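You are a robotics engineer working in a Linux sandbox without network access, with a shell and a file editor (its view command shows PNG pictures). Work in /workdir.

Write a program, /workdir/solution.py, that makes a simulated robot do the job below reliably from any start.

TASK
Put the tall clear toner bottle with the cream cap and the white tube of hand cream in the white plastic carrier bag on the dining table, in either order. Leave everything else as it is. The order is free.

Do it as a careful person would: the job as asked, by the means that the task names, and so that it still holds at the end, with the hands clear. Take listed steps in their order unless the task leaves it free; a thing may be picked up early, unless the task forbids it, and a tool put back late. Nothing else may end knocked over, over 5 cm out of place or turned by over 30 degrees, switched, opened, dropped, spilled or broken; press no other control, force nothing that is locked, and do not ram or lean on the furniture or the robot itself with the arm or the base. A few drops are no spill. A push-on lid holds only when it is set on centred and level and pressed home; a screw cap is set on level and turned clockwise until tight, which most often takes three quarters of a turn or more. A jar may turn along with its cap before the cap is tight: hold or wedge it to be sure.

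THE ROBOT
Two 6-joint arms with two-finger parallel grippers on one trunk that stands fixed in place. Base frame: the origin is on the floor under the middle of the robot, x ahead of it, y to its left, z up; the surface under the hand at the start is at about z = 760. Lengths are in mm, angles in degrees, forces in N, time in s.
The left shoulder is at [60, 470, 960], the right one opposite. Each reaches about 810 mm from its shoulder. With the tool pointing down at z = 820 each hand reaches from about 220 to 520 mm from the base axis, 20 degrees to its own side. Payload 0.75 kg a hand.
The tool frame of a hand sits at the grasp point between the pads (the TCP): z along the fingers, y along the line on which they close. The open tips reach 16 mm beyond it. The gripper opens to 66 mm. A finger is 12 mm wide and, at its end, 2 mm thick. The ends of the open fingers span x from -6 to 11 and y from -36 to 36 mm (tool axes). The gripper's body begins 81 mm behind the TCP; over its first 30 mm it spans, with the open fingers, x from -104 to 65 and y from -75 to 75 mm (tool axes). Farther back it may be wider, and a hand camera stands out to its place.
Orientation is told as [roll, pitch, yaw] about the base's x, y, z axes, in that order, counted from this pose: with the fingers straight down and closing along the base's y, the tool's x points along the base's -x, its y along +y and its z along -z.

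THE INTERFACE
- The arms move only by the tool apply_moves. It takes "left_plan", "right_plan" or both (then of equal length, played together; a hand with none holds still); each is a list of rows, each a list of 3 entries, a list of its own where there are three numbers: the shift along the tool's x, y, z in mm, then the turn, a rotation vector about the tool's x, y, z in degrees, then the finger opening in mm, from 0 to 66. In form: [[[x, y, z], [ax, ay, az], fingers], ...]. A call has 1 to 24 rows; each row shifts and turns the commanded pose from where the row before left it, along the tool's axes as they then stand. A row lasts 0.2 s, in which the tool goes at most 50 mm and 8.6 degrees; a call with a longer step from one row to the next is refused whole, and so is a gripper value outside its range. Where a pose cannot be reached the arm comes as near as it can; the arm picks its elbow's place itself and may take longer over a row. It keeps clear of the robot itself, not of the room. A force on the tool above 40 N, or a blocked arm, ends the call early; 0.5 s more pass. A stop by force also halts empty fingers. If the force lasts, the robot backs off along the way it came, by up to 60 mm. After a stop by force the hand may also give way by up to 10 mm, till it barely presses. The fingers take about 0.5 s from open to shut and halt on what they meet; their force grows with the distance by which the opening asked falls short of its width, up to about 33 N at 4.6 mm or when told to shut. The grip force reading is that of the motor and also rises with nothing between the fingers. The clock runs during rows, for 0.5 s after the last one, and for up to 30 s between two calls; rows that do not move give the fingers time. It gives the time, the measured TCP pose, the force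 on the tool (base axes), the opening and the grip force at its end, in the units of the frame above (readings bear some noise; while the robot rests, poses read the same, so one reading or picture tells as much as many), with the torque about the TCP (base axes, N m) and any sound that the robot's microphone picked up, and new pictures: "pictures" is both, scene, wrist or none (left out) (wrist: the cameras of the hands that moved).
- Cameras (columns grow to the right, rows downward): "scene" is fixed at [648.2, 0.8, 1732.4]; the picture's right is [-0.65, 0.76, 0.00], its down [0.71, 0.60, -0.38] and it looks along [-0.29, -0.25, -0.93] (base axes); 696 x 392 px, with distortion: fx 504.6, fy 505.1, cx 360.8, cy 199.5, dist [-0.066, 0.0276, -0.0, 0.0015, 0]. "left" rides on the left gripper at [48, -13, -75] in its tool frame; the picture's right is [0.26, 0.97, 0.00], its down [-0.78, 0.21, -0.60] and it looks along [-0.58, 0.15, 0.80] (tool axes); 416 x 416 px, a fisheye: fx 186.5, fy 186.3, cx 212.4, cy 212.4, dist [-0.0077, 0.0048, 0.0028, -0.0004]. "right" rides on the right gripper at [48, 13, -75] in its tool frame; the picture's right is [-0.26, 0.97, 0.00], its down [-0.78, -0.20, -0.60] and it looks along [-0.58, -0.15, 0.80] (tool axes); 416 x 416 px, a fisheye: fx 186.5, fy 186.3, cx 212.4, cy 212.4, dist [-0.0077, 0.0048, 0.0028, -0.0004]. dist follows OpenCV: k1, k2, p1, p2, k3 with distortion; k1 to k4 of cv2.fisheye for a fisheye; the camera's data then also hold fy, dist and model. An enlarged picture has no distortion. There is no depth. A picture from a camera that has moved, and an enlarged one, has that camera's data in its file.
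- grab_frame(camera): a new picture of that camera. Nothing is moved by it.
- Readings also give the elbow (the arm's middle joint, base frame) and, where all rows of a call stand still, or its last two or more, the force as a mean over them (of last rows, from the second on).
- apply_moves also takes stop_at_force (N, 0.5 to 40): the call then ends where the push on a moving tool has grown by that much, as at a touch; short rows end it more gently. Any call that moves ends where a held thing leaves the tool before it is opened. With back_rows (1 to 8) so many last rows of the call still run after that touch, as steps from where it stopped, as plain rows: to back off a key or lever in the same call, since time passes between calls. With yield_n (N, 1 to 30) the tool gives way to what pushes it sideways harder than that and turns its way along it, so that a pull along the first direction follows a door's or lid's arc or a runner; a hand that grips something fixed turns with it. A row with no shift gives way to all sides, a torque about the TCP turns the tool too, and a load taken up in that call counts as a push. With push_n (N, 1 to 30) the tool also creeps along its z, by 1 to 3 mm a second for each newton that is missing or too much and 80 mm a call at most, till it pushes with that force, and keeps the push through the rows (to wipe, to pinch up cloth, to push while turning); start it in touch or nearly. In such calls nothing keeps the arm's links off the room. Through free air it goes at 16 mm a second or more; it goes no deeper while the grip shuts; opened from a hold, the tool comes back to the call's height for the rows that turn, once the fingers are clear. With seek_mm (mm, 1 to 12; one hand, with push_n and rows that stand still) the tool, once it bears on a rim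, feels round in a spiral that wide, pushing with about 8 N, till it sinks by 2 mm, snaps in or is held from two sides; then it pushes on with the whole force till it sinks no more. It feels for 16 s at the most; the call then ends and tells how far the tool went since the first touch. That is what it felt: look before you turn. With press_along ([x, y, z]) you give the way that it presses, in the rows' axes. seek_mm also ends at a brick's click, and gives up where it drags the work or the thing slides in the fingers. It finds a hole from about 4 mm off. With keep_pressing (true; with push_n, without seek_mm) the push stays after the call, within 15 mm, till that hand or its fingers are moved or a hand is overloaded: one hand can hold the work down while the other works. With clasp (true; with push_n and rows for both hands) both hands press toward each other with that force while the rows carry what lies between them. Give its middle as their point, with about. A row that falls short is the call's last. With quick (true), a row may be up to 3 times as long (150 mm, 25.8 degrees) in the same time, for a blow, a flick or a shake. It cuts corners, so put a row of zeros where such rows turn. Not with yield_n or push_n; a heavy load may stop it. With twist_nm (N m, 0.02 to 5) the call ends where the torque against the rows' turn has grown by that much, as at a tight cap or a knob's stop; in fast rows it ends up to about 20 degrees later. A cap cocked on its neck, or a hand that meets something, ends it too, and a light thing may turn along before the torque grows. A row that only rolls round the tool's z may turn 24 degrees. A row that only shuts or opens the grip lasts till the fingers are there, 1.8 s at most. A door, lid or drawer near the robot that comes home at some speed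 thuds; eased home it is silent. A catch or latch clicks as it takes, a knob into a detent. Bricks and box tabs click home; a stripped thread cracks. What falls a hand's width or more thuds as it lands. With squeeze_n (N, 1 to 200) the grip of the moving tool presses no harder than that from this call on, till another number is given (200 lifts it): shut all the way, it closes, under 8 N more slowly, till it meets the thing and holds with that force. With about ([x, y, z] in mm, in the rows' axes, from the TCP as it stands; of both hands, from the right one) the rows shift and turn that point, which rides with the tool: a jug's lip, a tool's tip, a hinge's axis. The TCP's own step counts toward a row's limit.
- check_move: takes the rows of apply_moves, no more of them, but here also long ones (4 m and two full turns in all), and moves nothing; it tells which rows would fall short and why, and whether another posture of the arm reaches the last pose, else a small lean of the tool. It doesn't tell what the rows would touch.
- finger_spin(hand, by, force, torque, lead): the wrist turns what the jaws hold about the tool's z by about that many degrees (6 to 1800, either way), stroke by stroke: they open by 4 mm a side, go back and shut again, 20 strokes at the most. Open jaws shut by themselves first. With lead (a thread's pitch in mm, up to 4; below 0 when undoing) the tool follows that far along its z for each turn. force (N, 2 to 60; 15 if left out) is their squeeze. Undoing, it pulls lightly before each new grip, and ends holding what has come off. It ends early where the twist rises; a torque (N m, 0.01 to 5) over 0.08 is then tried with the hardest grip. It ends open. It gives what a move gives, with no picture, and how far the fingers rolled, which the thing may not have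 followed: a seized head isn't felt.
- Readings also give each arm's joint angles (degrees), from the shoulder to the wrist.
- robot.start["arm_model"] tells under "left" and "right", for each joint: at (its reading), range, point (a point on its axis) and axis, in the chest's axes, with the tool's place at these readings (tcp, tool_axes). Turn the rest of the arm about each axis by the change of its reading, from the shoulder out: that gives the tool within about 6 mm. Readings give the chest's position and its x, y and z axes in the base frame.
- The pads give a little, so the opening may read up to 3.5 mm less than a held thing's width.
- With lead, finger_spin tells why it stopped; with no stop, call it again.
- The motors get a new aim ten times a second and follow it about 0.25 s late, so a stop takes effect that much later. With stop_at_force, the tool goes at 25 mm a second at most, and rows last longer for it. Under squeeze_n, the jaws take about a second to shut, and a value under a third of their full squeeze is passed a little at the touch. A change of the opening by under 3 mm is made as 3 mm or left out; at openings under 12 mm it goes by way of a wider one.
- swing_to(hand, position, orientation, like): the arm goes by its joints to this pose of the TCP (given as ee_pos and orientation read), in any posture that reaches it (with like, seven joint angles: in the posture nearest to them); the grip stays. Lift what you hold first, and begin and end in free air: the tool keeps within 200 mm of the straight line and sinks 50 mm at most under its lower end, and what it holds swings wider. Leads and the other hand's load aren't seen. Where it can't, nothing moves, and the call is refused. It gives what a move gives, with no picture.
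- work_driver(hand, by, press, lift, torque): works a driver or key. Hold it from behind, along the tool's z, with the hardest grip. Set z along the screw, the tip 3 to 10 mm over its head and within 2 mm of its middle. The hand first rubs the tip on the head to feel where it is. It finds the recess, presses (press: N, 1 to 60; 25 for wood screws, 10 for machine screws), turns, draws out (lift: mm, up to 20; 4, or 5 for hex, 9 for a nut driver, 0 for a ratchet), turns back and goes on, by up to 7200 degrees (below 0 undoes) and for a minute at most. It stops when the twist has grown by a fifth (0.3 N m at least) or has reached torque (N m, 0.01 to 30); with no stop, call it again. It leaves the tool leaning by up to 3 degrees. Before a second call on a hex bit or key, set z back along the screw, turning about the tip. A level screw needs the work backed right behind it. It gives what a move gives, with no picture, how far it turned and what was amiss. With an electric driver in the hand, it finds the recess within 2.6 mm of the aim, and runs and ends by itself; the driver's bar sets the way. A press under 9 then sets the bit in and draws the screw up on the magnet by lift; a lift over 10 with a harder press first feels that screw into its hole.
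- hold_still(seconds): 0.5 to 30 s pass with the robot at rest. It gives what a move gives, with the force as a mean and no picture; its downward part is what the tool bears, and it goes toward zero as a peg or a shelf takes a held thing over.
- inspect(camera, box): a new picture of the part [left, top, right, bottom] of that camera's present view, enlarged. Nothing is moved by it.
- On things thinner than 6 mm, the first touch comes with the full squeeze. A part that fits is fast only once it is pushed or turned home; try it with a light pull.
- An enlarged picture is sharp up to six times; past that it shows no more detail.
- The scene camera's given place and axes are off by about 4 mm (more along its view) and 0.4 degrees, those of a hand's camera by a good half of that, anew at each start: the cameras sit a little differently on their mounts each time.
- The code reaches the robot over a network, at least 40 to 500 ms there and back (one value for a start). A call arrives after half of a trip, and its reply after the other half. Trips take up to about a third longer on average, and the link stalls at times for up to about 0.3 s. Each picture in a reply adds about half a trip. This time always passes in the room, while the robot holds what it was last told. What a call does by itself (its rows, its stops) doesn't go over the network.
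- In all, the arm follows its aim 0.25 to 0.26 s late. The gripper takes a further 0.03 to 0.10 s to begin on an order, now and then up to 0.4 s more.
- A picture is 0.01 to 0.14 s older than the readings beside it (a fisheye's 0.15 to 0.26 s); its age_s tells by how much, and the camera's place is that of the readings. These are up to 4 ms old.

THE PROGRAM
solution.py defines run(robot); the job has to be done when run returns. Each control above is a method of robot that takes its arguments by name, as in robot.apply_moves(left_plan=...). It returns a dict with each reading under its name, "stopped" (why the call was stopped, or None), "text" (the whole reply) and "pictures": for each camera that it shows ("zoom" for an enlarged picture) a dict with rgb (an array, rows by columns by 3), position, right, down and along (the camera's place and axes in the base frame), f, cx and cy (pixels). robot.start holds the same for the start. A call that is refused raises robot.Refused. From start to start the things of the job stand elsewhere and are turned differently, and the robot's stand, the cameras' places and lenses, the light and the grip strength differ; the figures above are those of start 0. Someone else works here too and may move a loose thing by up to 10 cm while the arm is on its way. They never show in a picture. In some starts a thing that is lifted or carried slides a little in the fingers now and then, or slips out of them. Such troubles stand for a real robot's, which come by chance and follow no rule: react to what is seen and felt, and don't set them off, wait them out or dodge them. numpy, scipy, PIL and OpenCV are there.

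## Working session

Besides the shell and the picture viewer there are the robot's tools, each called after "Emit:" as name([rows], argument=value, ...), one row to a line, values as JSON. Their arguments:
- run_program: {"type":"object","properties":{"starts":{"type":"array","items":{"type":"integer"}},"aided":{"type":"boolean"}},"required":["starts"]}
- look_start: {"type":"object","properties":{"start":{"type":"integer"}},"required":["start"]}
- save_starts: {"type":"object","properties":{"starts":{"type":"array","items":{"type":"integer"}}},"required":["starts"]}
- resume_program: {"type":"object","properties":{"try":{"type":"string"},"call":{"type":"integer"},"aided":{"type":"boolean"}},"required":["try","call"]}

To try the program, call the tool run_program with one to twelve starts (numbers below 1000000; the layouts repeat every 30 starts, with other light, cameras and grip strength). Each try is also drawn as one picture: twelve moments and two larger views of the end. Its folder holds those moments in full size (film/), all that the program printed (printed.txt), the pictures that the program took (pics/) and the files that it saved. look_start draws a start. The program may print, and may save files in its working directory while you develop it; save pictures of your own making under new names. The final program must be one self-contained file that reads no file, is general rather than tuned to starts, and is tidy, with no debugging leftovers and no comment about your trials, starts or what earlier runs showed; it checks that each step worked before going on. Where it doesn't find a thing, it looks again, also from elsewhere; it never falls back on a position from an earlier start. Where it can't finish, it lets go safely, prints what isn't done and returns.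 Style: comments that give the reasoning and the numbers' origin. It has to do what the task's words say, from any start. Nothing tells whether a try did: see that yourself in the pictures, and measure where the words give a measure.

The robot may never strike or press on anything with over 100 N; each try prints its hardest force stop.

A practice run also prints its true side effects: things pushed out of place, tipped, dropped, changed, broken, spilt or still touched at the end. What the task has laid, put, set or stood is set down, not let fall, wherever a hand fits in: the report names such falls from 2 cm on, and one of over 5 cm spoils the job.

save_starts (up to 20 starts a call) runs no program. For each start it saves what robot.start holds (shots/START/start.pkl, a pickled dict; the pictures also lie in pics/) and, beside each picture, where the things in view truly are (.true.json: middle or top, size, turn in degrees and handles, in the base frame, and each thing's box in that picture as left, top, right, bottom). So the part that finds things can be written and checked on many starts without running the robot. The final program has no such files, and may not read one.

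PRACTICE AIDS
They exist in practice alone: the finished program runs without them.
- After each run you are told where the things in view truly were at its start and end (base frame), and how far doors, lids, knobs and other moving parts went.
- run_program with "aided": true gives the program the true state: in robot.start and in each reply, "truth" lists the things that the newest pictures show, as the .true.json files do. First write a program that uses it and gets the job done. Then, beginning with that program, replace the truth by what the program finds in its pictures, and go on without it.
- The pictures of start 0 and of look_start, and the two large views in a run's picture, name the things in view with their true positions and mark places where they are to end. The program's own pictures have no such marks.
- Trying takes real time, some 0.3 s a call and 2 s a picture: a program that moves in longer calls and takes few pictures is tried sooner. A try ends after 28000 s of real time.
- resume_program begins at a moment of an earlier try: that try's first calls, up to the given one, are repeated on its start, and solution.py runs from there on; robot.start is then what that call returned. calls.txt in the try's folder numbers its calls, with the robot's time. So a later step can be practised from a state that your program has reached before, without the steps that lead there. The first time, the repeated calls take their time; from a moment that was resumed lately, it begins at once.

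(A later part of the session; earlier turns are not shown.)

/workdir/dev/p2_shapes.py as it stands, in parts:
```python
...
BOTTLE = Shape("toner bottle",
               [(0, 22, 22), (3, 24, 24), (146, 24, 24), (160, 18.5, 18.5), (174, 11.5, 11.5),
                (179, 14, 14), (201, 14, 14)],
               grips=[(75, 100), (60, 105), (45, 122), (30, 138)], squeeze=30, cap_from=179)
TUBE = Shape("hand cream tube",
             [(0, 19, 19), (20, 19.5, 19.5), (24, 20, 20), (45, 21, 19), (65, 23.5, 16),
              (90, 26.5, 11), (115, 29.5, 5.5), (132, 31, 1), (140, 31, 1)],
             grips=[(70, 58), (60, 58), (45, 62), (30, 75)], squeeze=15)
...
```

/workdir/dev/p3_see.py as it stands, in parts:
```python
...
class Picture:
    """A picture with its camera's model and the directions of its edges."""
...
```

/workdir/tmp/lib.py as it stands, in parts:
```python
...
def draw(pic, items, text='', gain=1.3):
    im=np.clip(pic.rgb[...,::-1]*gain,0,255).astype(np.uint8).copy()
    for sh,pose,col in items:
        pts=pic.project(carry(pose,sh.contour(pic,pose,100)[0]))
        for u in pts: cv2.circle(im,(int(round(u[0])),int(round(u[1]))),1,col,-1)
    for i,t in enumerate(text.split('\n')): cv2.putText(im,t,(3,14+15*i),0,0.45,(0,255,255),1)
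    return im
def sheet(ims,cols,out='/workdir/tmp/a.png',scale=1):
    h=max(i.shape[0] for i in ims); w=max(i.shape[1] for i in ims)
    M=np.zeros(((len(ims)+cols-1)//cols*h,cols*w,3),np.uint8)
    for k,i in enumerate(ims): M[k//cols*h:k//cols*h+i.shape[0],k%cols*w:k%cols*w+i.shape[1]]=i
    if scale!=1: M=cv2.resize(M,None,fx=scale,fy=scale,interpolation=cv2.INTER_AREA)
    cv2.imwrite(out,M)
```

```bash
cd /workdir && cat runs/011_start12/printed.txt | cut -c1-200 | head -150
```

```text
#1 t4 park/travel l rows18 w66.1 tcp[ 305.  562. 1095.] aim-read[-5. -2.  5.] F[12.  4.  6.] ton[383 131 859]t0 han[515 217 830]t0 pla[ 644 -247  806] 
#2 t9 park/travel r rows21 w66.1 tcp[ 303. -562. 1094.] aim-read[-4.  2.  6.] F[12. -4.  6.] ton[383 131 859]t0 han[515 217 830]t0 pla[ 644 -247  806] 
     fit find_bag carrie 0.75 moved [0.3 1.7 0. ] err [ 1.3 -6.3  0. ] turn [0.  0.  0.6]
     fit find_bag carrie 0.38 moved [-2.1  2.   0. ] err [ 43.9 -16.    0. ] turn [0.  0.  1.3]
     fit find_bag carrie 0.38 moved [0.8 2.  0. ] err [106.8   4.    0. ] turn [0.  0.  0.9]
     fit find toner  0.85 moved [2.  1.9 0. ] err [-1.  -4.1  0. ] turn [0. 0. 0.]
     fit find hand c 0.89 moved [-1.7 -3.   0. ] err [-1.7 -5.   0. ] turn [0. 0. 6.]
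PICK right toner bottle [382.  126.9 760. ] angle 60 h 104 across 28 q [61.6 45.7 77.3  0.  -3.  -0. ] cost 0.00
#6 t18 pick/pick/take_bearings/travel r rows12 w66.1 tcp[ 545. -293. 1108.] aim-read[ 4.  4. -1.] F[-17.  -7. -10.] ton[383 131 859]t0 han[515 217 830]t0 pla[ 644 -247  806] 
     fit pick/pick/take_bearings/sight carrie 0.69 moved [17.9  1.4  4.8] err [19.2 -4.9  4.8] turn [-2.2 -3.   1.8]
     calibrated right [-0.5  0.1 -0.1  1.3  1.2  0.3] [-6.1 -2.7 -0.2]
#8 t20 pick/pick r rows3 w66.1 tcp[ 537. -295. 1107.] aim-read[ 2.  3. -1.] F[-16.  -6.  -9.] ton[383 131 859]t0 han[515 217 830]t0 pla[ 644 -247  806] 
#9 t26 pick/pick/travel r rows24 w66.1 tcp[349.  62. 918.] aim-read[-3. -1. -9.] F[0. 2. 6.] ton[383 131 859]t0 han[515 217 830]t0 pla[ 644 -247  806] 
     fit pick/pick/confirm_place toner  0.85 moved [-0.2  0.1  0. ] err [-1.2 -4.   0. ] turn [0. 0. 0.]
     fit pick/pick/sight toner  0.40 moved [-20.7  13.1   0.1] err [-21.7   9.    0.1] turn [ 0.7 -2.1  0. ]
     calibrated right [-1.9  0.1 -0.1  3.7  1.6  0.1] [-1.4 -7.3 -0.1]
#12 t28 pick/pick r rows3 w66.1 tcp[352.  74. 895.] aim-read[-2.  2. -6.] F[ -7. -14.   2.] ton[383 131 859]t0 han[515 217 830]t0 pla[ 644 -247  806] 
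#13 t29 pick/pick r rows1 w66.1 tcp[353.  76. 896.] aim-read[-1.  2. -4.] F[ -6. -14.   3.] ton[383 131 859]t0 han[515 217 830]t0 pla[ 644 -247  806] 
     fit pick/pick/sight toner  0.34 moved [ 6.3 -1.   1.8] err [ 4.4 -4.8  1.5] turn [-0.6 -0.2  0. ]
#15 t30 pick/pick r rows2 w66.1 tcp[367.  96. 888.] aim-read[ 2.  1. -4.] F[ -7. -14.   3.] ton[383 131 859]t0 han[515 217 830]t0 pla[ 644 -247  806] 
#16 t31 pick/pick r rows1 w66.1 tcp[369.  96. 888.] aim-read[ 2. -1. -4.] F[ -7. -14.   3.] ton[383 131 859]t0 han[515 217 830]t0 pla[ 644 -247  806] 
     fit pick/pick/sight toner  0.32 moved [-1.  -0.4 -1. ] err [ 3.4 -5.2  0.4] turn [-0.2 -0.4  0. ]
#18 t33 pick/pick r rows3 w66.1 tcp[389. 126. 864.] aim-read[-0.  1. -4.] F[ -8. -17.   3.] ton[383 131 859]t0 han[515 217 830]t0 pla[ 644 -247  806] 
#19 t34 pick/pick r rows1 w66.1 tcp[389. 129. 864.] aim-read[-1.  1. -4.] F[ -4. -17.   5.] ton[383 131 859]t0 han[515 217 830]t0 pla[ 644 -247  806] 
#20 t35 pick/pick r rows3 w42.6 tcp[388. 128. 863.] aim-read[-0.  0. -4.] F[ -2. -10.   6.] ton[383 131 859]t0 han[515 217 830]t0 pla[ 644 -247  806] 
#21 t36 pick/pick r rows3 w42.6 tcp[390. 127. 866.] aim-read[-1.  0. 35.] F[  4.  16. -10.] ton[380 129 859]t1 han[515 217 830]t0 pla[ 644 -247  806] 
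#22 t38 pick/pick r rows3 w42.6 tcp[385. 125. 889.] aim-read[ 2.  3. 50.] F[  3.   5. -11.] ton[379 127 884]t1 han[515 217 830]t0 pla[ 644 -247  806] 
     fit pick/pick/check_grip toner  0.38 moved [-0.7 -0.3 -0.4] s 103 off [ 1.8  0.3 -3. ] ang 31 err [ 0.4 -6.2 -2.8]
     fit pick/pick/check_grip toner  0.35 moved [-22.   -0.3  -2.7] s 103 off [ 1.8  0.3 -3. ] ang 31 err [ 0.8 -6.2 -2.6]
     fit pick/pick/check_grip toner  0.25 moved [-31.3  -0.6   8.2] s 123 off [ 1.9  0.2 -3. ] ang 33 err [17.5 -6.5  8.3]
     fit pick/pick/check_grip toner  0.16 moved [-35.9  -0.7   8.9] s 141 off [ 7.8 -0.2 -8.9] ang 41 err [34.6 -6.6 16.4]
#24 t44 lay_in_bag/travel r rows24 w41.2 tcp[ 559. -286. 1080.] aim-read[  58.  -31. -107.] F[ 9.  4. -4.] ton[ 557 -266 1083]t46 han[515 217 830]t0 pla[ 644 -247  806] 
#25 t47 lay_in_bag/travel r rows10 w41.2 tcp[ 614. -316.  957.] aim-read[ 2. -2. 17.] F[-8. -2.  1.] ton[ 614 -293  961]t49 han[515 217 830]t0 pla[ 644 -247  806] 
     fit lay_in_bag/check_grip toner  0.34 moved [ 4.5 -0.4  0.4] s 107 off [ 3.   0.1 -4.7] ang 32 err [-12.3  -9.3   4.5]
     fit lay_in_bag/check_grip toner  0.34 moved [-8.3 -1.   4.4] s 118 off [ 2.3 -0.1 -3.7] ang 32 err [-3.7 -9.9 11.3]
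     fit lay_in_bag/check_grip toner  0.30 moved [-30.2  -1.    6. ] s 122 off [ 2.9 -0.  -4.4] ang 34 err [  0.2 -10.1  13.4]
     fit lay_in_bag/check_grip toner  0.16 moved [-13.9  -2.3  25.6] s 166 off [ 14.9  -1.7 -13.5] ang 48 err [ 37.9 -11.5  40.8]
#27 t49 lay_in_bag r rows2 w41.2 tcp[ 619. -323.  972.] aim-read[ 1. -2. 20.] F[-25.  -9.  -8.] ton[ 620 -299  976]t50 han[515 217 830]t0 pla[ 644 -247  806] 
#28 t51 lay_in_bag r rows7 w41.5 tcp[ 617. -312.  873.] aim-read[-1. -2. 15.] F[2. 1. 5.] ton[ 618 -288  878]t50 han[515 217 830]t0 pla[ 644 -247  805] 
#29 t52 lay_in_bag r rows1 w41.2 tcp[ 615. -312.  865.] aim-read[-0. -3. 18.] F[5. 1. 4.] ton[ 615 -288  869]t49 han[515 217 830]t0 pla[ 644 -247  805] 
#30 t54 lay_in_bag r rows3 w41.2 tcp[ 606. -280.  846.] aim-read[ 2. -0. 18.] F[-11.  -4.   2.] ton[ 607 -257  853]t59 han[515 217 830]t0 pla[ 644 -247  805] 
#31 t55 lay_in_bag r rows3 w41.2 tcp[ 601. -246.  829.] aim-read[ 3. -1. 18.] F[-19.  -8.   1.] ton[ 601 -223  837]t67 han[515 217 830]t0 pla[ 645 -247  806] 
#32 t56 lay_in_bag r rows3 w41.2 tcp[ 602. -224.  816.] aim-read[ 0. -6. 14.] F[2. 2. 4.] ton[ 601 -203  825]t75 han[515 217 830]t0 pla[ 645 -240  805] 
#33 t57 lay_in_bag r rows1 w41.2 tcp[ 600. -229.  811.] aim-read[-0. -5. 14.] F[1. 1. 2.] ton[ 599 -207  820]t76 han[515 217 830]t0 pla[ 645 -240  804] 
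#34 t58 lay_in_bag r rows4 w41.2 tcp[ 599. -230.  781.] aim-read[ 0. -5. 16.] F[-5. -1.  3.] ton[ 598 -210  793]t85 han[515 217 830]t0 pla[ 643 -239  801] 
#35 t60 lay_in_bag/let_go r rows3 w55.1 tcp[ 599. -230.  781.] aim-read[ 1. -6. 16.] F[6. 2. 3.] ton[ 599 -211  784]t90 han[515 217 830]t0 pla[ 641 -239  800] 
#36 t61 lay_in_bag/let_go r rows4 w55.1 tcp[ 591. -256.  802.] aim-read[ 5. -6. 37.] F[20.  6. -8.] ton[ 594 -217  784]t90 han[515 217 830]t0 pla[ 637 -244  800] 
#37 t62 lay_in_bag/let_go r rows2 w55.1 tcp[ 592. -259.  818.] aim-read[ 8. -4. 41.] F[-0. -1. -8.] ton[ 594 -217  784]t90 han[515 217 830]t0 pla[ 637 -244  800] 
#38 t64 lay_in_bag/let_go r rows5 w55.1 tcp[ 597. -289.  875.] aim-read[ 2. -5. 37.] F[21.  5. -5.] ton[ 594 -217  784]t90 han[515 217 830]t0 pla[ 637 -244  799] 
     fit lay_in_bag toner  0.32 moved [-2.9 -7.  -2.2] err [ -0.4 -12.6   0.4] turn [-0.7 -0.5  0.3]
#40 t70 park/travel r rows22 w55.1 tcp[ 303. -568. 1076.] aim-read[-5.  1. 25.] F[12. -3.  4.] ton[ 594 -217  784]t90 han[515 217 830]t0 pla[ 637 -244  799] 
     fit find_bag carrie 0.60 moved [1.4 3.6 0. ] err [-0.6 -2.4  0. ] turn [ 0.   0.  -3.8]
     fit find_bag carrie 0.39 moved [-1.6  1.5  0. ] err [36.4 20.5  0. ] turn [ 0.  0. -5.]
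     fit find_bag carrie 0.41 moved [ 3.7 -5.6  0. ] err [ 206.7 -191.6    0. ] turn [0.  0.  2.2]
     fit find_bag carrie 0.60 moved [-8.9  6.8  0. ] err [-0.6 -2.4  0. ] turn [ 0.   0.  -4.3]
     fit find hand c 0.89 moved [-1.8 -3.1  0. ] err [-1.8 -5.1  0. ] turn [0. 0. 6.]
PICK left hand cream tube [513.2 211.9 760. ] angle 70 h 57 across 51 q [-29.7  36.8 121.8   0.  -48.6  -0. ] cost 0.00
#43 t79 pick/pick/take_bearings/travel l rows13 w66.1 tcp[ 466.  241. 1127.] aim-read[ 2. -3. -2.] F[-18.  10. -15.] ton[ 594 -217  784]t90 han[515 217 830]t0 pla[ 637 -244  799] 
     fit pick/pick/take_bearings/sight hand c 0.88 moved [10.1 -7.   0.6] err [  8.3 -12.1   0.6] turn [-1.6 -0.4 -1.4]
     calibrated left [-0.1  0.  -0.1  0.3  0.8 -0.1] [-4.4  1.8 -0. ]
#45 t81 pick/pick l rows3 w66.1 tcp[ 460.  242. 1128.] aim-read[ 1. -2. -2.] F[-3.  1.  1.] ton[ 594 -217  784]t90 han[515 217 830]t0 pla[ 637 -244  799] 
#46 t86 pick/pick/travel l rows24 w66.1 tcp[492. 226. 972.] aim-read[ -50.   28. -124.] F[15. -8. -2.] ton[ 594 -217  784]t90 han[515 217 830]t0 pla[ 637 -244  799] 
#47 t90 pick/pick/travel l rows15 w66.1 tcp[445. 250. 855.] aim-read[-3.  3. -7.] F[ 3. -3.  7.] ton[ 594 -217  784]t90 han[515 217 830]t0 pla[ 637 -244  799] 
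     fit pick/pick/confirm_place hand c 0.92 moved [0.1 0.4 0. ] err [-1.7 -4.7  0. ] turn [ 0.   0.  -0.5]
     fit pick/pick/sight hand c 0.62 moved [-16.7   1.5   5.5] err [-18.4  -3.7   5.5] turn [-2.6 -1.6 -3.7]
     calibrated left [ 0.2  0.1 -0.3 -0.2  1.3  0. ] [-0.4  1.5 -0. ]
#50 t92 pick/pick l rows1 w66.1 tcp[446. 250. 841.] aim-read[-1.  1. -4.] F[-2.  1.  8.] ton[ 594 -217  784]t90 han[515 217 830]t0 pla[ 637 -244  799] 
#51 t93 pick/pick l rows1 w66.1 tcp[446. 248. 842.] aim-read[ 2.  0. -1.] F[-8.  5.  3.] ton[ 594 -217  784]t90 han[515 217 830]t0 pla[ 637 -244  799] 
#52 t94 pick/pick l rows1 w66.1 tcp[448. 247. 842.] aim-read[3. 1. 1.] F[-8.  4.  2.] ton[ 594 -217  784]t90 han[515 217 830]t0 pla[ 637 -244  799] 
     fit pick/pick/sight hand c 0.64 moved [-1.3  1.4  0.6] err [-12.7   1.    4.4] turn [-1.4  1.4 -3.2]
#54 t95 pick/pick l rows2 w66.1 tcp[468. 237. 841.] aim-read[ 2.  1. -4.] F[-10.   6.   8.] ton[ 594 -217  784]t90 han[515 217 830]t0 pla[ 637 -244  799] 
#55 t96 pick/pick l rows1 w66.1 tcp[468. 237. 836.] aim-read[ 2.  2. -3.] F[-8.  4. 10.] ton[ 594 -217  784]t90 han[515 217 830]t0 pla[ 637 -244  799] 
     fit pick/pick/sight hand c 0.57 moved [ 1.3 -0.3 -0.8] err [-11.9   0.2   3.6] turn [-2.5 -0.9 -1.6]
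#57 t98 pick/pick l rows4 w66.1 tcp[505. 216. 821.] aim-read[ 2.  1. -4.] F[-10.   6.   8.] ton[ 594 -217  784]t90 han[515 217 830]t0 pla[ 637 -244  799] 
#58 t100 pick/pick l rows3 w38.0 tcp[506. 214. 821.] aim-read[ 2.  2. -3.] F[-8.  3.  9.] ton[ 594 -217  784]t90 han[513 215 830]t0 pla[ 637 -244  799] 
#59 t102 pick/pick l rows3 w38.0 tcp[505. 216. 844.] aim-read[ 2.  2. 14.] F[ 10.  -6. -15.] ton[ 594 -217  784]t90 han[513 216 853]t1 pla[ 637 -244  799] 
#60 t102 pick/pick l rows2 w38.0 tcp[507. 215. 861.] aim-read[ 1.  2. 13.] F[ 11.  -6. -14.] ton[ 594 -217  784]t90 han[514 216 870]t0 pla[ 637 -244  799] 
     fit pick/pick/check_grip hand c 0.55 moved [-0.  -0.6 -4.3] s 56 off [ 1.8 -1.3 -5.3] ang 20 err [ -1.   -5.2 -12.6]
     fit pick/pick/check_grip hand c 0.45 moved [-23.4  -0.5  -2.6] s 56 off [ 1.8 -1.2 -5. ] ang 20 err [ -0.8  -5.  -12.4]
     fit pick/pick/check_grip hand c 0.26 moved [-30.5  -2.7   6.8] s 76 off [ 4.5 -3.1 -8.1] ang 28 err [20.3 -7.2 -7.8]
     fit pick/pick/check_grip hand c 0.17 moved [-25.2  -4.2  22.6] s 111 off [ 3.9 -5.6 -6.4] ang 30 err [49.1 -8.7 11.4]
#62 t106 stand/travel l rows6 w38.0 tcp[484. 119. 863.] aim-read[ 1. -1. -2.] F[-9. 10.  5.] ton[ 594 -217  784]t90 han[491 119 873]t2 pla[ 637 -244  799] 
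     fit stand/check_grip hand c 0.48 moved [-0.4  0.2 -0.3] s 56 off [ 1.9 -1.2 -5.6] ang 19 err [ -1.4  -5.9 -12. ]
     fit stand/check_grip hand c 0.45 moved [-24.    0.9   1.3] s 56 off [ 1.9 -1.2 -5.6] ang 19 err [ -1.5  -5.9 -12. ]
     fit stand/check_grip hand c 0.20 moved [-28.6  -3.9   2.3] s 77 off [  5.5  -6.2 -16.5] ang 19 err [ 22.2 -11.6 -16. ]
     fit stand/check_grip hand c 0.22 moved [-24.8  -0.9  21.2] s 107 off [  8.6  -7.  -12.1] ang 33 err [49.5 -9.5  6.4]
#64 t108 stand l rows4 w38.0 tcp[483. 116. 826.] aim-read[ 3.  0. -1.] F[-8.  7.  7.] ton[ 594 -217  784]t90 han[491 116 836]t2 pla[ 637 -244  799] 
#65 t109 stand l rows3 w38.0 tcp[487. 115. 821.] aim-read[ 1.  3. -9.] F[-10.   8.  13.] ton[ 594 -217  784]t90 han[495 115 830]t2 pla[ 637 -244  799] 
#66 t111 stand/let_go l rows3 w66.1 tcp[487. 117. 816.] aim-read[ 1.  1. -4.] F[-7.  7.  7.] ton[ 594 -217  784]t90 han[496 116 830]t0 pla[ 637 -244  799] 
#67 t112 stand/let_go l rows4 w66.1 tcp[450. 147. 815.] aim-read[ 2.  1. 13.] F[  9.  -8. -13.] ton[ 594 -217  784]t90 han[496 116 830]t0 pla[ 637 -244  799] 
#68 t113 stand/let_go l rows2 w66.1 tcp[450. 147. 833.] aim-read[ 2.  1. 11.] F[  8.  -7. -15.] ton[ 594 -217  784]t90 han[496 116 830]t0 pla[ 637 -244  799] 
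#69 t115 stand/let_go l rows4 w66.1 tcp[408. 183. 853.] aim-read[1. 2. 9.] F[  8.  -8. -13.] ton[ 594 -217  784]t90 han[496 116 830]t0 pla[ 637 -244  799] 
#70 t120 park/travel l rows24 w66.1 tcp[457. 416. 990.] aim-read[-156.  148.  107.] F[  1.  -2. -10.] ton[ 594 -217  784]t90 han[496 116 830]t0 pla[ 637 -244  799] 
#71 t124 park/travel l rows15 w66.1 tcp[ 301.  562. 1091.] aim-read[-2. -1.  9.] F[ 2. -0. -9.] ton[ 594 -217  784]t90 han[496 116 830]t0 pla[ 637 -244  799] 
     fit find_bag carrie 0.60 moved [1.1 3.5 0. ] err [-0.9 -2.5  0. ] turn [ 0.   0.  -3.7]
     fit find_bag carrie 0.39 moved [-1.3  4.8  0. ] err [36.7 23.8  0. ] turn [ 0.   0.  -3.8]
     fit find_bag carrie 0.40 moved [ 3.7 -5.7  0. ] err [ 206.7 -191.7    0. ] turn [0.  0.  2.2]
     fit find_bag carrie 0.61 moved [-0.8 -0.   0. ] err [-1.3 -2.5  0. ] turn [0.  0.  0.2]
     fit find hand c 0.92 moved [-0.2  1.1  0. ] err [-1.2 -4.9  0. ] turn [ 0.   0.  -2.5]
PICK right hand cream tube [494.8 111.1 760. ] angle 70 h 57 across 41 q [ 53.4  62.6  59.6   0.  -12.2  -0. ] cost 0.00
#74 t131 pick/pick r rows3 w66.1 tcp[ 299. -568. 1077.] aim-read[-1.  1. 23.] F[2. 0. 0.] ton[ 594 -217  784]t90 han[496 116 830]t0 pla[ 637 -244  799] 
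#75 t136 pick/pick/travel r rows24 w66.1 tcp[525. -80. 919.] aim-read[-89. 125. -71.] F[-10.  -9.   4.] ton[ 594 -217  784]t90 han[496 116 830]t0 pla[ 637 -244  799] 
#76 t138 pick/pick/travel r rows7 w66.1 tcp[447.  45. 835.] aim-read[-0.  1. 13.] F[ -6. -11.   7.] ton[ 594 -217  784]t90 han[496 116 830]t0 pla[ 637 -244  799] 
     fit pick/pick/confirm_place hand c 0.95 moved [-0.   0.5  0. ] err [-1.2 -4.4  0. ] turn [ 0.   0.  -1.1]
     fit pick/pick/sight hand c 0.72 moved [ 6.2 -5.4  0.9] err [  5.  -10.3   0.9] turn [-0.2 -0.3 -1.5]
     calibrated right [-1.6  0.1 -0.1  3.1  1.7  0. ] [-0.5 -5.6 -0.1]
#79 t140 pick/pick r rows2 w66.1 tcp[459.  62. 842.] aim-read[ 2. -2. 12.] F[ -9. -13.   6.] ton[ 594 -217  784]t90 han[496 116 830]t0 pla[ 637 -244  799] 
#80 t141 pick/pick r rows1 w66.1 tcp[460.  61. 841.] aim-read[ 2. -3. 13.] F[ -7. -10.   4.] ton[ 594 -217  784]t90 han[496 116 830]t0 pla[ 637 -244  799] 
     fit pick/pick/sight hand c 0.70 moved [-0.  -1.3 -1.3] err [ 1.7 -7.  -1.1] turn [-1.2 -0.1 -0.2]
#82 t143 pick/pick r rows2 w66.1 tcp[474.  76. 831.] aim-read[ 2. -2. 13.] F[-10. -15.   6.] ton[ 594 -217  784]t90 han[496 116 830]t0 pla[ 637 -244  799] 
     fit pick/pick/sight hand c 0.66 moved [0.9 2.2 1. ] err [ 2.7 -5.1 -0.1] turn [-0.4 -0.5 -0.7]
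#84 t145 pick/pick r rows4 w66.1 tcp[501. 114. 816.] aim-read[ 2. -2. 14.] F[-12. -19.   8.] ton[ 594 -217  784]t90 han[496 116 830]t0 pla[ 637 -244  799] 
#85 t147 pick/pick r rows3 w37.4 tcp[501. 114. 816.] aim-read[ 1. -3. 15.] F[-12. -17.   8.] ton[ 594 -217  784]t90 han[498 115 830]t1 pla[ 637 -244  799] 
#86 t148 pick/pick r rows3 w37.4 tcp[499. 109. 824.] aim-read[ 2.  1. 47.] F[ 11.  20. -13.] ton[ 594 -217  784]t90 han[496 110 839]t1 pla[ 637 -244  799] 
#87 t149 pick/pick r rows2 w37.4 tcp[500. 112. 847.] aim-read[ 2.  2. 50.] F[  8.  11. -10.] ton[ 594 -217  784]t90 han[497 113 862]t1 pla[ 637 -244  799] 
     fit pick/pick/check_grip hand c 0.63 moved [-0.3  0.1 -3.3] s 54 off [ 2.2  0.1 -6.1] ang 20 err [ 2.1 -3.2 -4.9]
     fit pick/pick/check_grip hand c 0.53 moved [-23.7   0.3  -2.3] s 54 off [ 2.3  0.3 -6.4] ang 20 err [ 2.1 -3.1 -5.3]
     fit pick/pick/check_grip hand c 0.32 moved [-36.9   1.6   6.9] s 69 off [ 3.5  1.4 -6.8] ang 27 err [17.1 -1.9 -0.8]
     fit pick/pick/check_grip hand c 0.31 moved [-26.    2.   21.4] s 107 off [ 4.2  4.5 -7.1] ang 29 err [51.5 -1.5 17.4]
#89 t156 lay_in_bag/travel r rows24 w37.4 tcp[ 559. -171.  976.] aim-read[   3. -105.  -52.] F[ 1.  1. -9.] ton[ 594 -217  784]t90 han[ 565 -169  991]t54 pla[ 637 -244  799] 
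#90 t161 lay_in_bag/travel r rows21 w36.0 tcp[ 559. -271.  911.] aim-read[ 0. -4. 16.] F[-7. -3.  2.] ton[ 594 -217  784]t90 han[ 564 -268  927]t54 pla[ 637 -244  799] 
     fit lay_in_bag/check_grip hand c 0.38 moved [-0.5 -1.   0.5] s 54 off [ 2.  -0.7 -6.1] ang 18 err [-11.2  -6.    5.5]
     fit lay_in_bag/check_grip hand c 0.36 moved [-23.8  -0.9   2.1] s 54 off [ 2.  -0.7 -6. ] ang 18 err [-10.9  -5.9   5.6]
     fit lay_in_bag/check_grip hand c 0.29 moved [-14.7   0.9  19.9] s 93 off [ 2.8  2.4 -6.5] ang 22 err [26.4 -4.1 18.6]
     fit lay_in_bag/check_grip hand c 0.25 moved [-33.4   1.1  18.2] s 98 off [ 4.3  3.5 -8.3] ang 26 err [31.2 -3.8 20.3]
#92 t163 lay_in_bag r rows2 w36.0 tcp[ 560. -276.  924.] aim-read[ 0. -2. 19.] F[-23. -13.  -5.] ton[ 594 -217  784]t90 han[ 565 -272  940]t52 pla[ 637 -244  799] 
#93 t165 lay_in_bag r rows7 w36.0 tcp[ 561. -263.  830.] aim-read[-1. -3. 15.] F[-1. -1.  5.] ton[ 598 -216  784]t90 han[ 566 -259  847]t51 pla[ 638 -244  799] 
#94 t166 lay_in_bag r rows3 w36.0 tcp[ 554. -237.  805.] aim-read[ 1. -4. 18.] F[6. 4. 2.] ton[ 600 -214  784]t90 han[ 558 -235  822]t61 pla[ 637 -244  799] 
#95 t168 lay_in_bag r rows3 w36.0 tcp[ 550. -216.  787.] aim-read[ 3. -3. 26.] F[10.  6. -1.] ton[ 605 -207  784]t90 han[ 555 -217  803]t71 pla[ 638 -238  798] 
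#96 t168 lay_in_bag r rows1 w36.0 tcp[ 551. -216.  789.] aim-read[ 6. -2. 32.] F[-9. -4. -5.] ton[ 605 -207  784]t90 han[ 555 -216  804]t71 pla[ 638 -237  798] 
#97 t169 lay_in_bag r rows1 w36.0 tcp[ 553. -215.  791.] aim-read[ 6. -3. 36.] F[11.  7. -5.] ton[ 606 -207  784]t90 han[ 557 -216  806]t72 pla[ 639 -237  798] 
#98 t171 lay_in_bag r rows3 w36.0 tcp[ 553. -211.  778.] aim-read[ 6. -3. 38.] F[21. 12. -8.] ton[ 613 -205  784]t90 han[ 557 -213  791]t82 pla[ 641 -236  797] 
#99 t172 lay_in_bag/let_go r rows3 w49.9 tcp[ 553. -211.  779.] aim-read[ 6. -3. 38.] F[18.  9. -6.] ton[ 624 -202  784]t90 han[ 557 -219  775]t96 pla[ 642 -234  796] 
#100 t174 lay_in_bag/let_go r rows4 w49.9 tcp[ 555. -223.  826.] aim-read[ 6. -3. 39.] F[ 5.  3. -7.] ton[ 624 -202  784]t90 han[ 556 -220  773]t99 pla[ 643 -234  796] 
#101 t175 lay_in_bag/let_go r rows5 w49.9 tcp[ 558. -236.  884.] aim-read[ 4. -3. 41.] F[ 1.  2. -9.] ton[ 624 -202  784]t90 han[ 556 -220  773]t99 pla[ 643 -235  796] 
     fit lay_in_bag hand c 0.30 moved [-1.6  7.5 -1.4] err [-3.3  1.1 11.4] turn [ 0.6 -3.3 12.1]
#103 t181 park/travel r rows24 w49.9 tcp[ 454. -452. 1114.] aim-read[-156. -119.  -12.] F[19.  0. 10.] ton[ 624 -202  784]t90 han[ 556 -220  773]t99 pla[ 643 -235  796] 
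#104 t185 park/travel r rows14 w49.9 tcp[ 303. -565. 1076.] aim-read[-4.  0. 25.] F[11. -3.  6.] ton[ 624 -202  784]t90 han[ 556 -220  773]t99 pla[ 643 -235  796] 
     fit find_bag carrie 0.59 moved [-1.   2.4  0. ] err [-4.  -2.6  0. ] turn [ 0.   0.  -1.5]
     fit find_bag carrie 0.41 moved [ 1.4 -1.   0. ] err [33.4 24.   0. ] turn [ 0.   0.  -1.7]
     fit find_bag carrie 0.40 moved [ 1.1 -8.7  0. ] err [ 198.1 -198.7    0. ] turn [0.  0.  0.8]
     fit find_bag carrie 0.58 moved [3.1 8.7 0. ] err [-4.2 -2.8  0. ] turn [ 0.   0.  -3.8]
Both things are in the bag.
```

View /workdir/runs/011_start12/film.png

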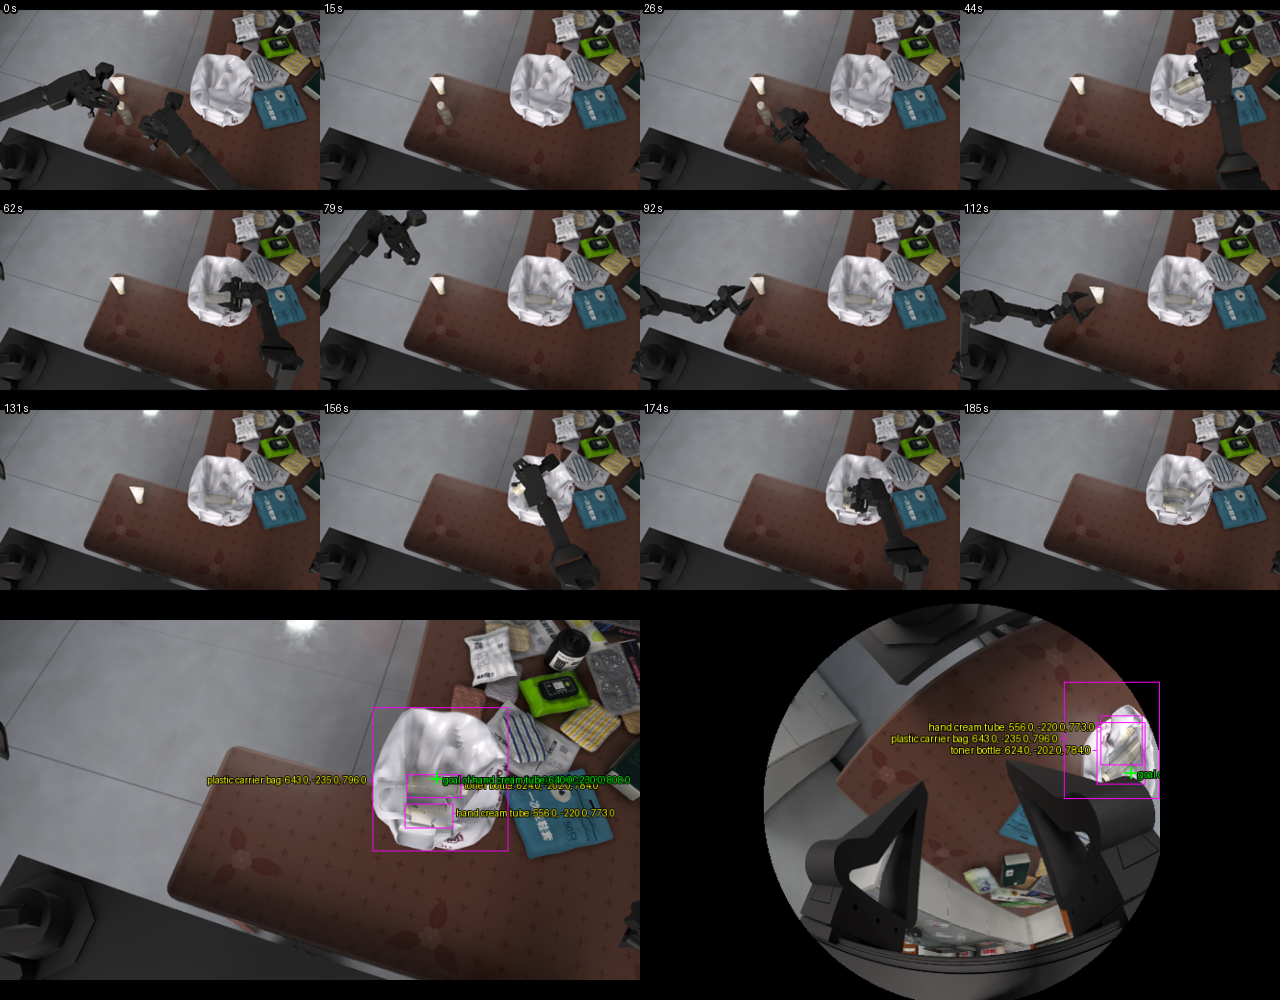

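```bash
cd /workdir && ls runs/011_start17 && sed -n '58,64p;95,100p' runs/011_start17/calls.txt | cut -c1-600; grep -n "^#6[0-2] " runs/011_start17/printed.txt | cut -c1-420
```

```text
calls.txt
film
film.png
log.pkl
pics
printed.txt
solution.py
58 103.6 s apply_moves
59 109.0 s apply_moves
60 111.5 s apply_moves
61 113.9 s apply_moves
62 116.4 s apply_moves
63 123.2 s apply_moves
64 125.1 s apply_moves
95 183.3 s inspect
96 184.7 s apply_moves
97 190.2 s apply_moves
98 191.1 s apply_moves
99 191.3 s inspect
100 191.8 s grab_frame
79:#60 t112 lay_in_bag/travel r rows12 w44.6 tcp[ 599. -359.  998.] aim-read[ -4.  -4. -22.] F[-24.  -6. -12.] ton[ 590 -347  998]t50 han[ 545 -295  773]t98 pla[ 630 -297  798] stopped in row 9 (right hand): the force on the tool passed its limit at 40 N (the readings are from after the stop); the commanded pose is now the measured one
81:#61 t114 stand/travel r rows24 w44.6 tcp[ 605. -332.  984.] aim-read[-142.  234.  -75.] F[-22.  -6.  -9.] ton[ 595 -320  984]t50 han[ 545 -295  773]t98 pla[ 630 -297  798] stopped in row 4 (right hand): the force on the tool passed its limit at 40 N (the readings are from after the stop); the commanded pose is now the measured one
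83:#62 t116 stand/travel r rows24 w44.6 tcp[ 607. -305.  974.] aim-read[-144.  206.  -65.] F[-34. -10. -12.] ton[ 597 -293  973]t50 han[ 545 -295  773]t98 pla[ 630 -297  798] stopped in row 4 (right hand): the force on the tool passed its limit at 40 N (the readings are from after the stop); the commanded pose is now the measured one
```

View /workdir/runs/011_start7/film.png

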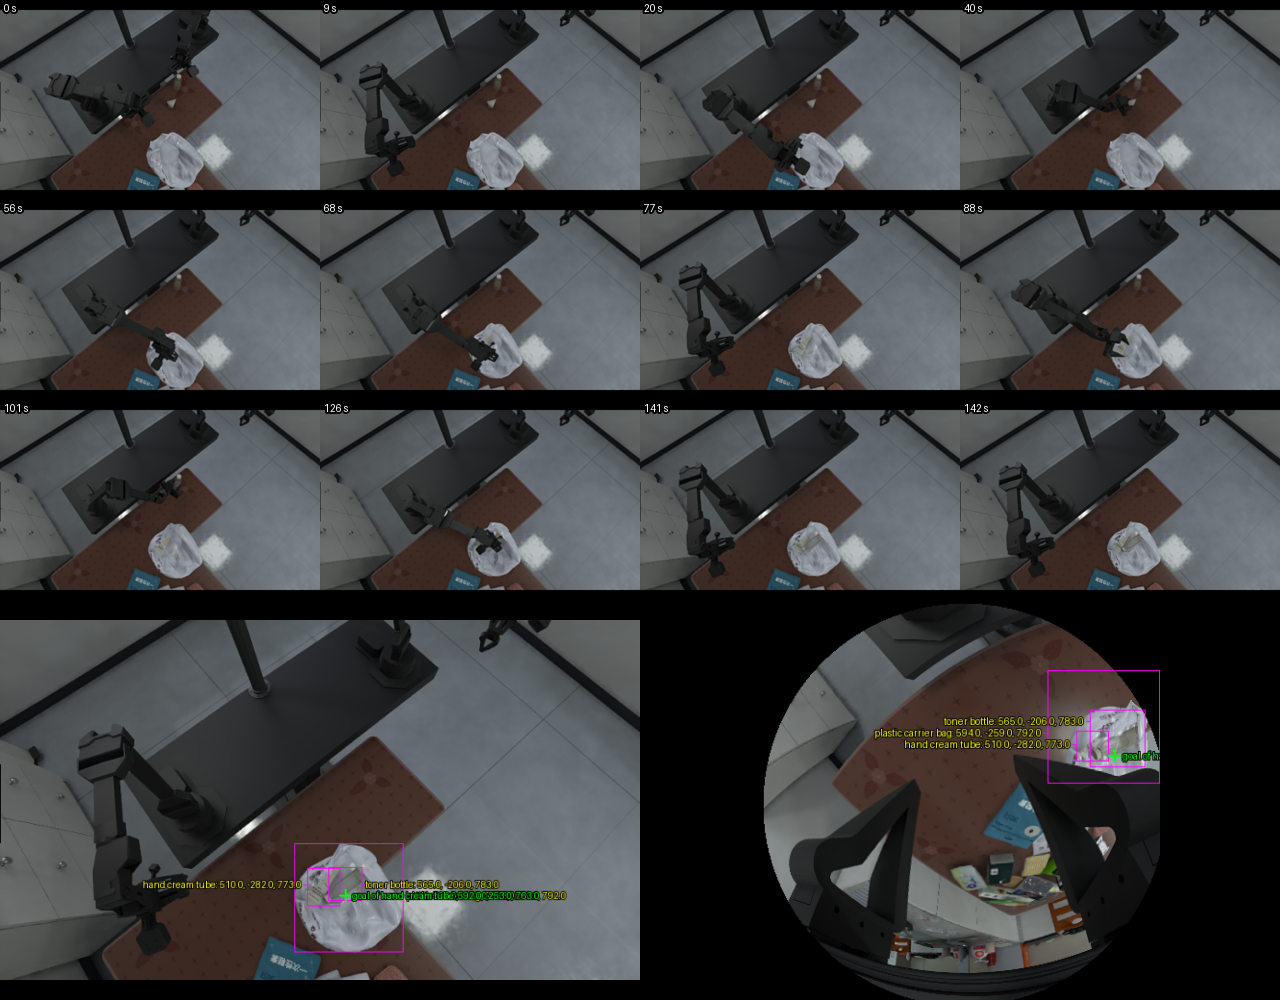

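```bash
cd /workdir && cat > solution.py <<'E'
def run(robot):
    print(robot.start["text"]); print({k: v for k, v in robot.start.items() if k not in ("pictures", "truth", "text", "arm_model")})
E
```

```text
(no output)
```

Emit:
resume_program(try="011_start17", call=98, aided=true)

```text
start 17: the program ran to its end; ended at 191 s after 0 calls; force stops 3, the hardest at 40 N; side effects: none; picture: runs/012_start17/film.png
truly, at the start (base frame, mm): toner bottle middle [219.0, 11.0, 859.0], turned -85.0 degrees; plastic carrier bag middle [644.0, -297.0, 806.0]; hand cream tube middle [532.0, 81.0, 830.0], turned -93.0 degrees; toner bottle cap middle [219.0, 11.0, 953.0], turned -85.0 degrees
truly, at the end (base frame, mm): toner bottle middle [435.0, -74.0, 859.0], turned 153.0 degrees; plastic carrier bag middle [630.0, -297.0, 798.0]; hand cream tube middle [545.0, -295.0, 773.0], turned -163.0 degrees; toner bottle cap middle [435.0, -74.0, 954.0], turned 153.0 degrees; overshoe pouch middle [659.0, -574.0, 769.0], turned -150.0 degrees; striped dish sponge middle [829.0, -463.0, 779.0]; shower cap sachet middle [842.0, -443.0, 770.0], turned -116.0 degrees
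t: 191.1
left_ee_pos: [299.0, 562.4, 1095.4]
left_orientation: [-1.1, 0.5, 20.6]
left_wrist_force: [0.0, 0.6, 0.1]
left_moment: [-0.01, -0.01, 0.03]
left_gripper_width: 66.0
left_grasp_force: 0.1
left_joint angles: [-21.9, -18.8, 0.0, 102.7, 1.0, 96.6, -1.3]
left_elbow: [23.1, 455.0, 1263.0]
right_ee_pos: [476.5, -287.0, 955.3]
right_orientation: [8.3, -51.7, 13.2]
right_wrist_force: [2.9, 1.2, 7.8]
right_moment: [-0.21, 0.27, -0.01]
right_gripper_width: 65.8
right_grasp_force: 0.0
right_joint angles: [23.8, -0.1, 0.0, 127.6, -4.8, 0.4, 11.3]
right_elbow: [114.0, -445.9, 1260.0]
right hand out of reach, approached as far as the arm can: row 1 (row 1: the arm can't take that pose from this posture; short by 8.0 mm and 1.0 degrees)
right joints allow a turn about the tool's z of: [340.0, -350.0]
chest position: [0.1, 0.3, 959.9]
chest axes: [[1.0, 0.0, 0.0], [0.0, 1.0, 0.0], [0.0, 0.0, 1.0]]
stops so far: 3, the hardest at 40 N
{'stopped': None, 't': 191.1, 'left_ee_pos': [299.0, 562.4, 1095.4], 'left_orientation': [-1.1, 0.5, 20.6], 'left_wrist_force': [0.0, 0.6, 0.1], 'left_moment': [-0.01, -0.01, 0.03], 'left_gripper_width': 66.0, 'left_grasp_force': 0.1, 'left_joint angles': [-21.9, -18.8, 0.0, 102.7, 1.0, 96.6, -1.3], 'left_elbow': [23.1, 455.0, 1263.0], 'right_ee_pos': [476.5, -287.0, 955.3], 'right_orientation': [8.3, -51.7, 13.2], 'right_wrist_force': [2.9, 1.2, 7.8], 'right_moment': [-0.21, 0.27, -0.01], 'right_gripper_width': 65.8, 'right_grasp_force': 0.0, 'right_joint angles': [23.8, -0.1, 0.0, 127.6, -4.8, 0.4, 11.3], 'right_elbow': [114.0, -445.9, 1260.0], 'right hand out of reach, approached as far as the arm can': "row 1 (row 1: the arm can't take that pose from this posture; short by 8.0 mm and 1.0 degrees)", "right joints allow a turn about the tool's z of":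 [340.0, -350.0], 'chest position': [0.1, 0.3, 959.9], 'chest axes': [[1.0, 0.0, 0.0], [0.0, 1.0, 0.0], [0.0, 0.0, 1.0]], 'stops so far': '3, the hardest at 40 N'}
```

```bash
cd /workdir && cat > tmp/v1.py <<'E'
exec(open('/workdir/tmp/lib.py').read())
ims=[]
for r in sys.argv[1:]:
    L=pickle.load(open(f'/workdir/runs/{r}/log.pkl','rb'))
    last=None; grp=[]
    for f in L['fits']:
        if f[0][-1]=='check_grip':
            grp.append(f)
            if len(grp)==4:
                f=max(grp,key=lambda f:f[6]); grp=[]
                sh=BOTTLE if f[1]==BOTTLE.name else TUBE
                if f[10]<5: continue
                pic=Picture(f[2])
                ims.append(draw(pic,[(sh,f[7],(0,255,0))],f"{r[4:]} {f[0][-2]} {f[6]:.2f} w{f[10]}"))
sheet(ims[:12],4)
E
python3 tmp/v1.py 011_start7 011_start12 011_start17
```

```text
(no output)
```

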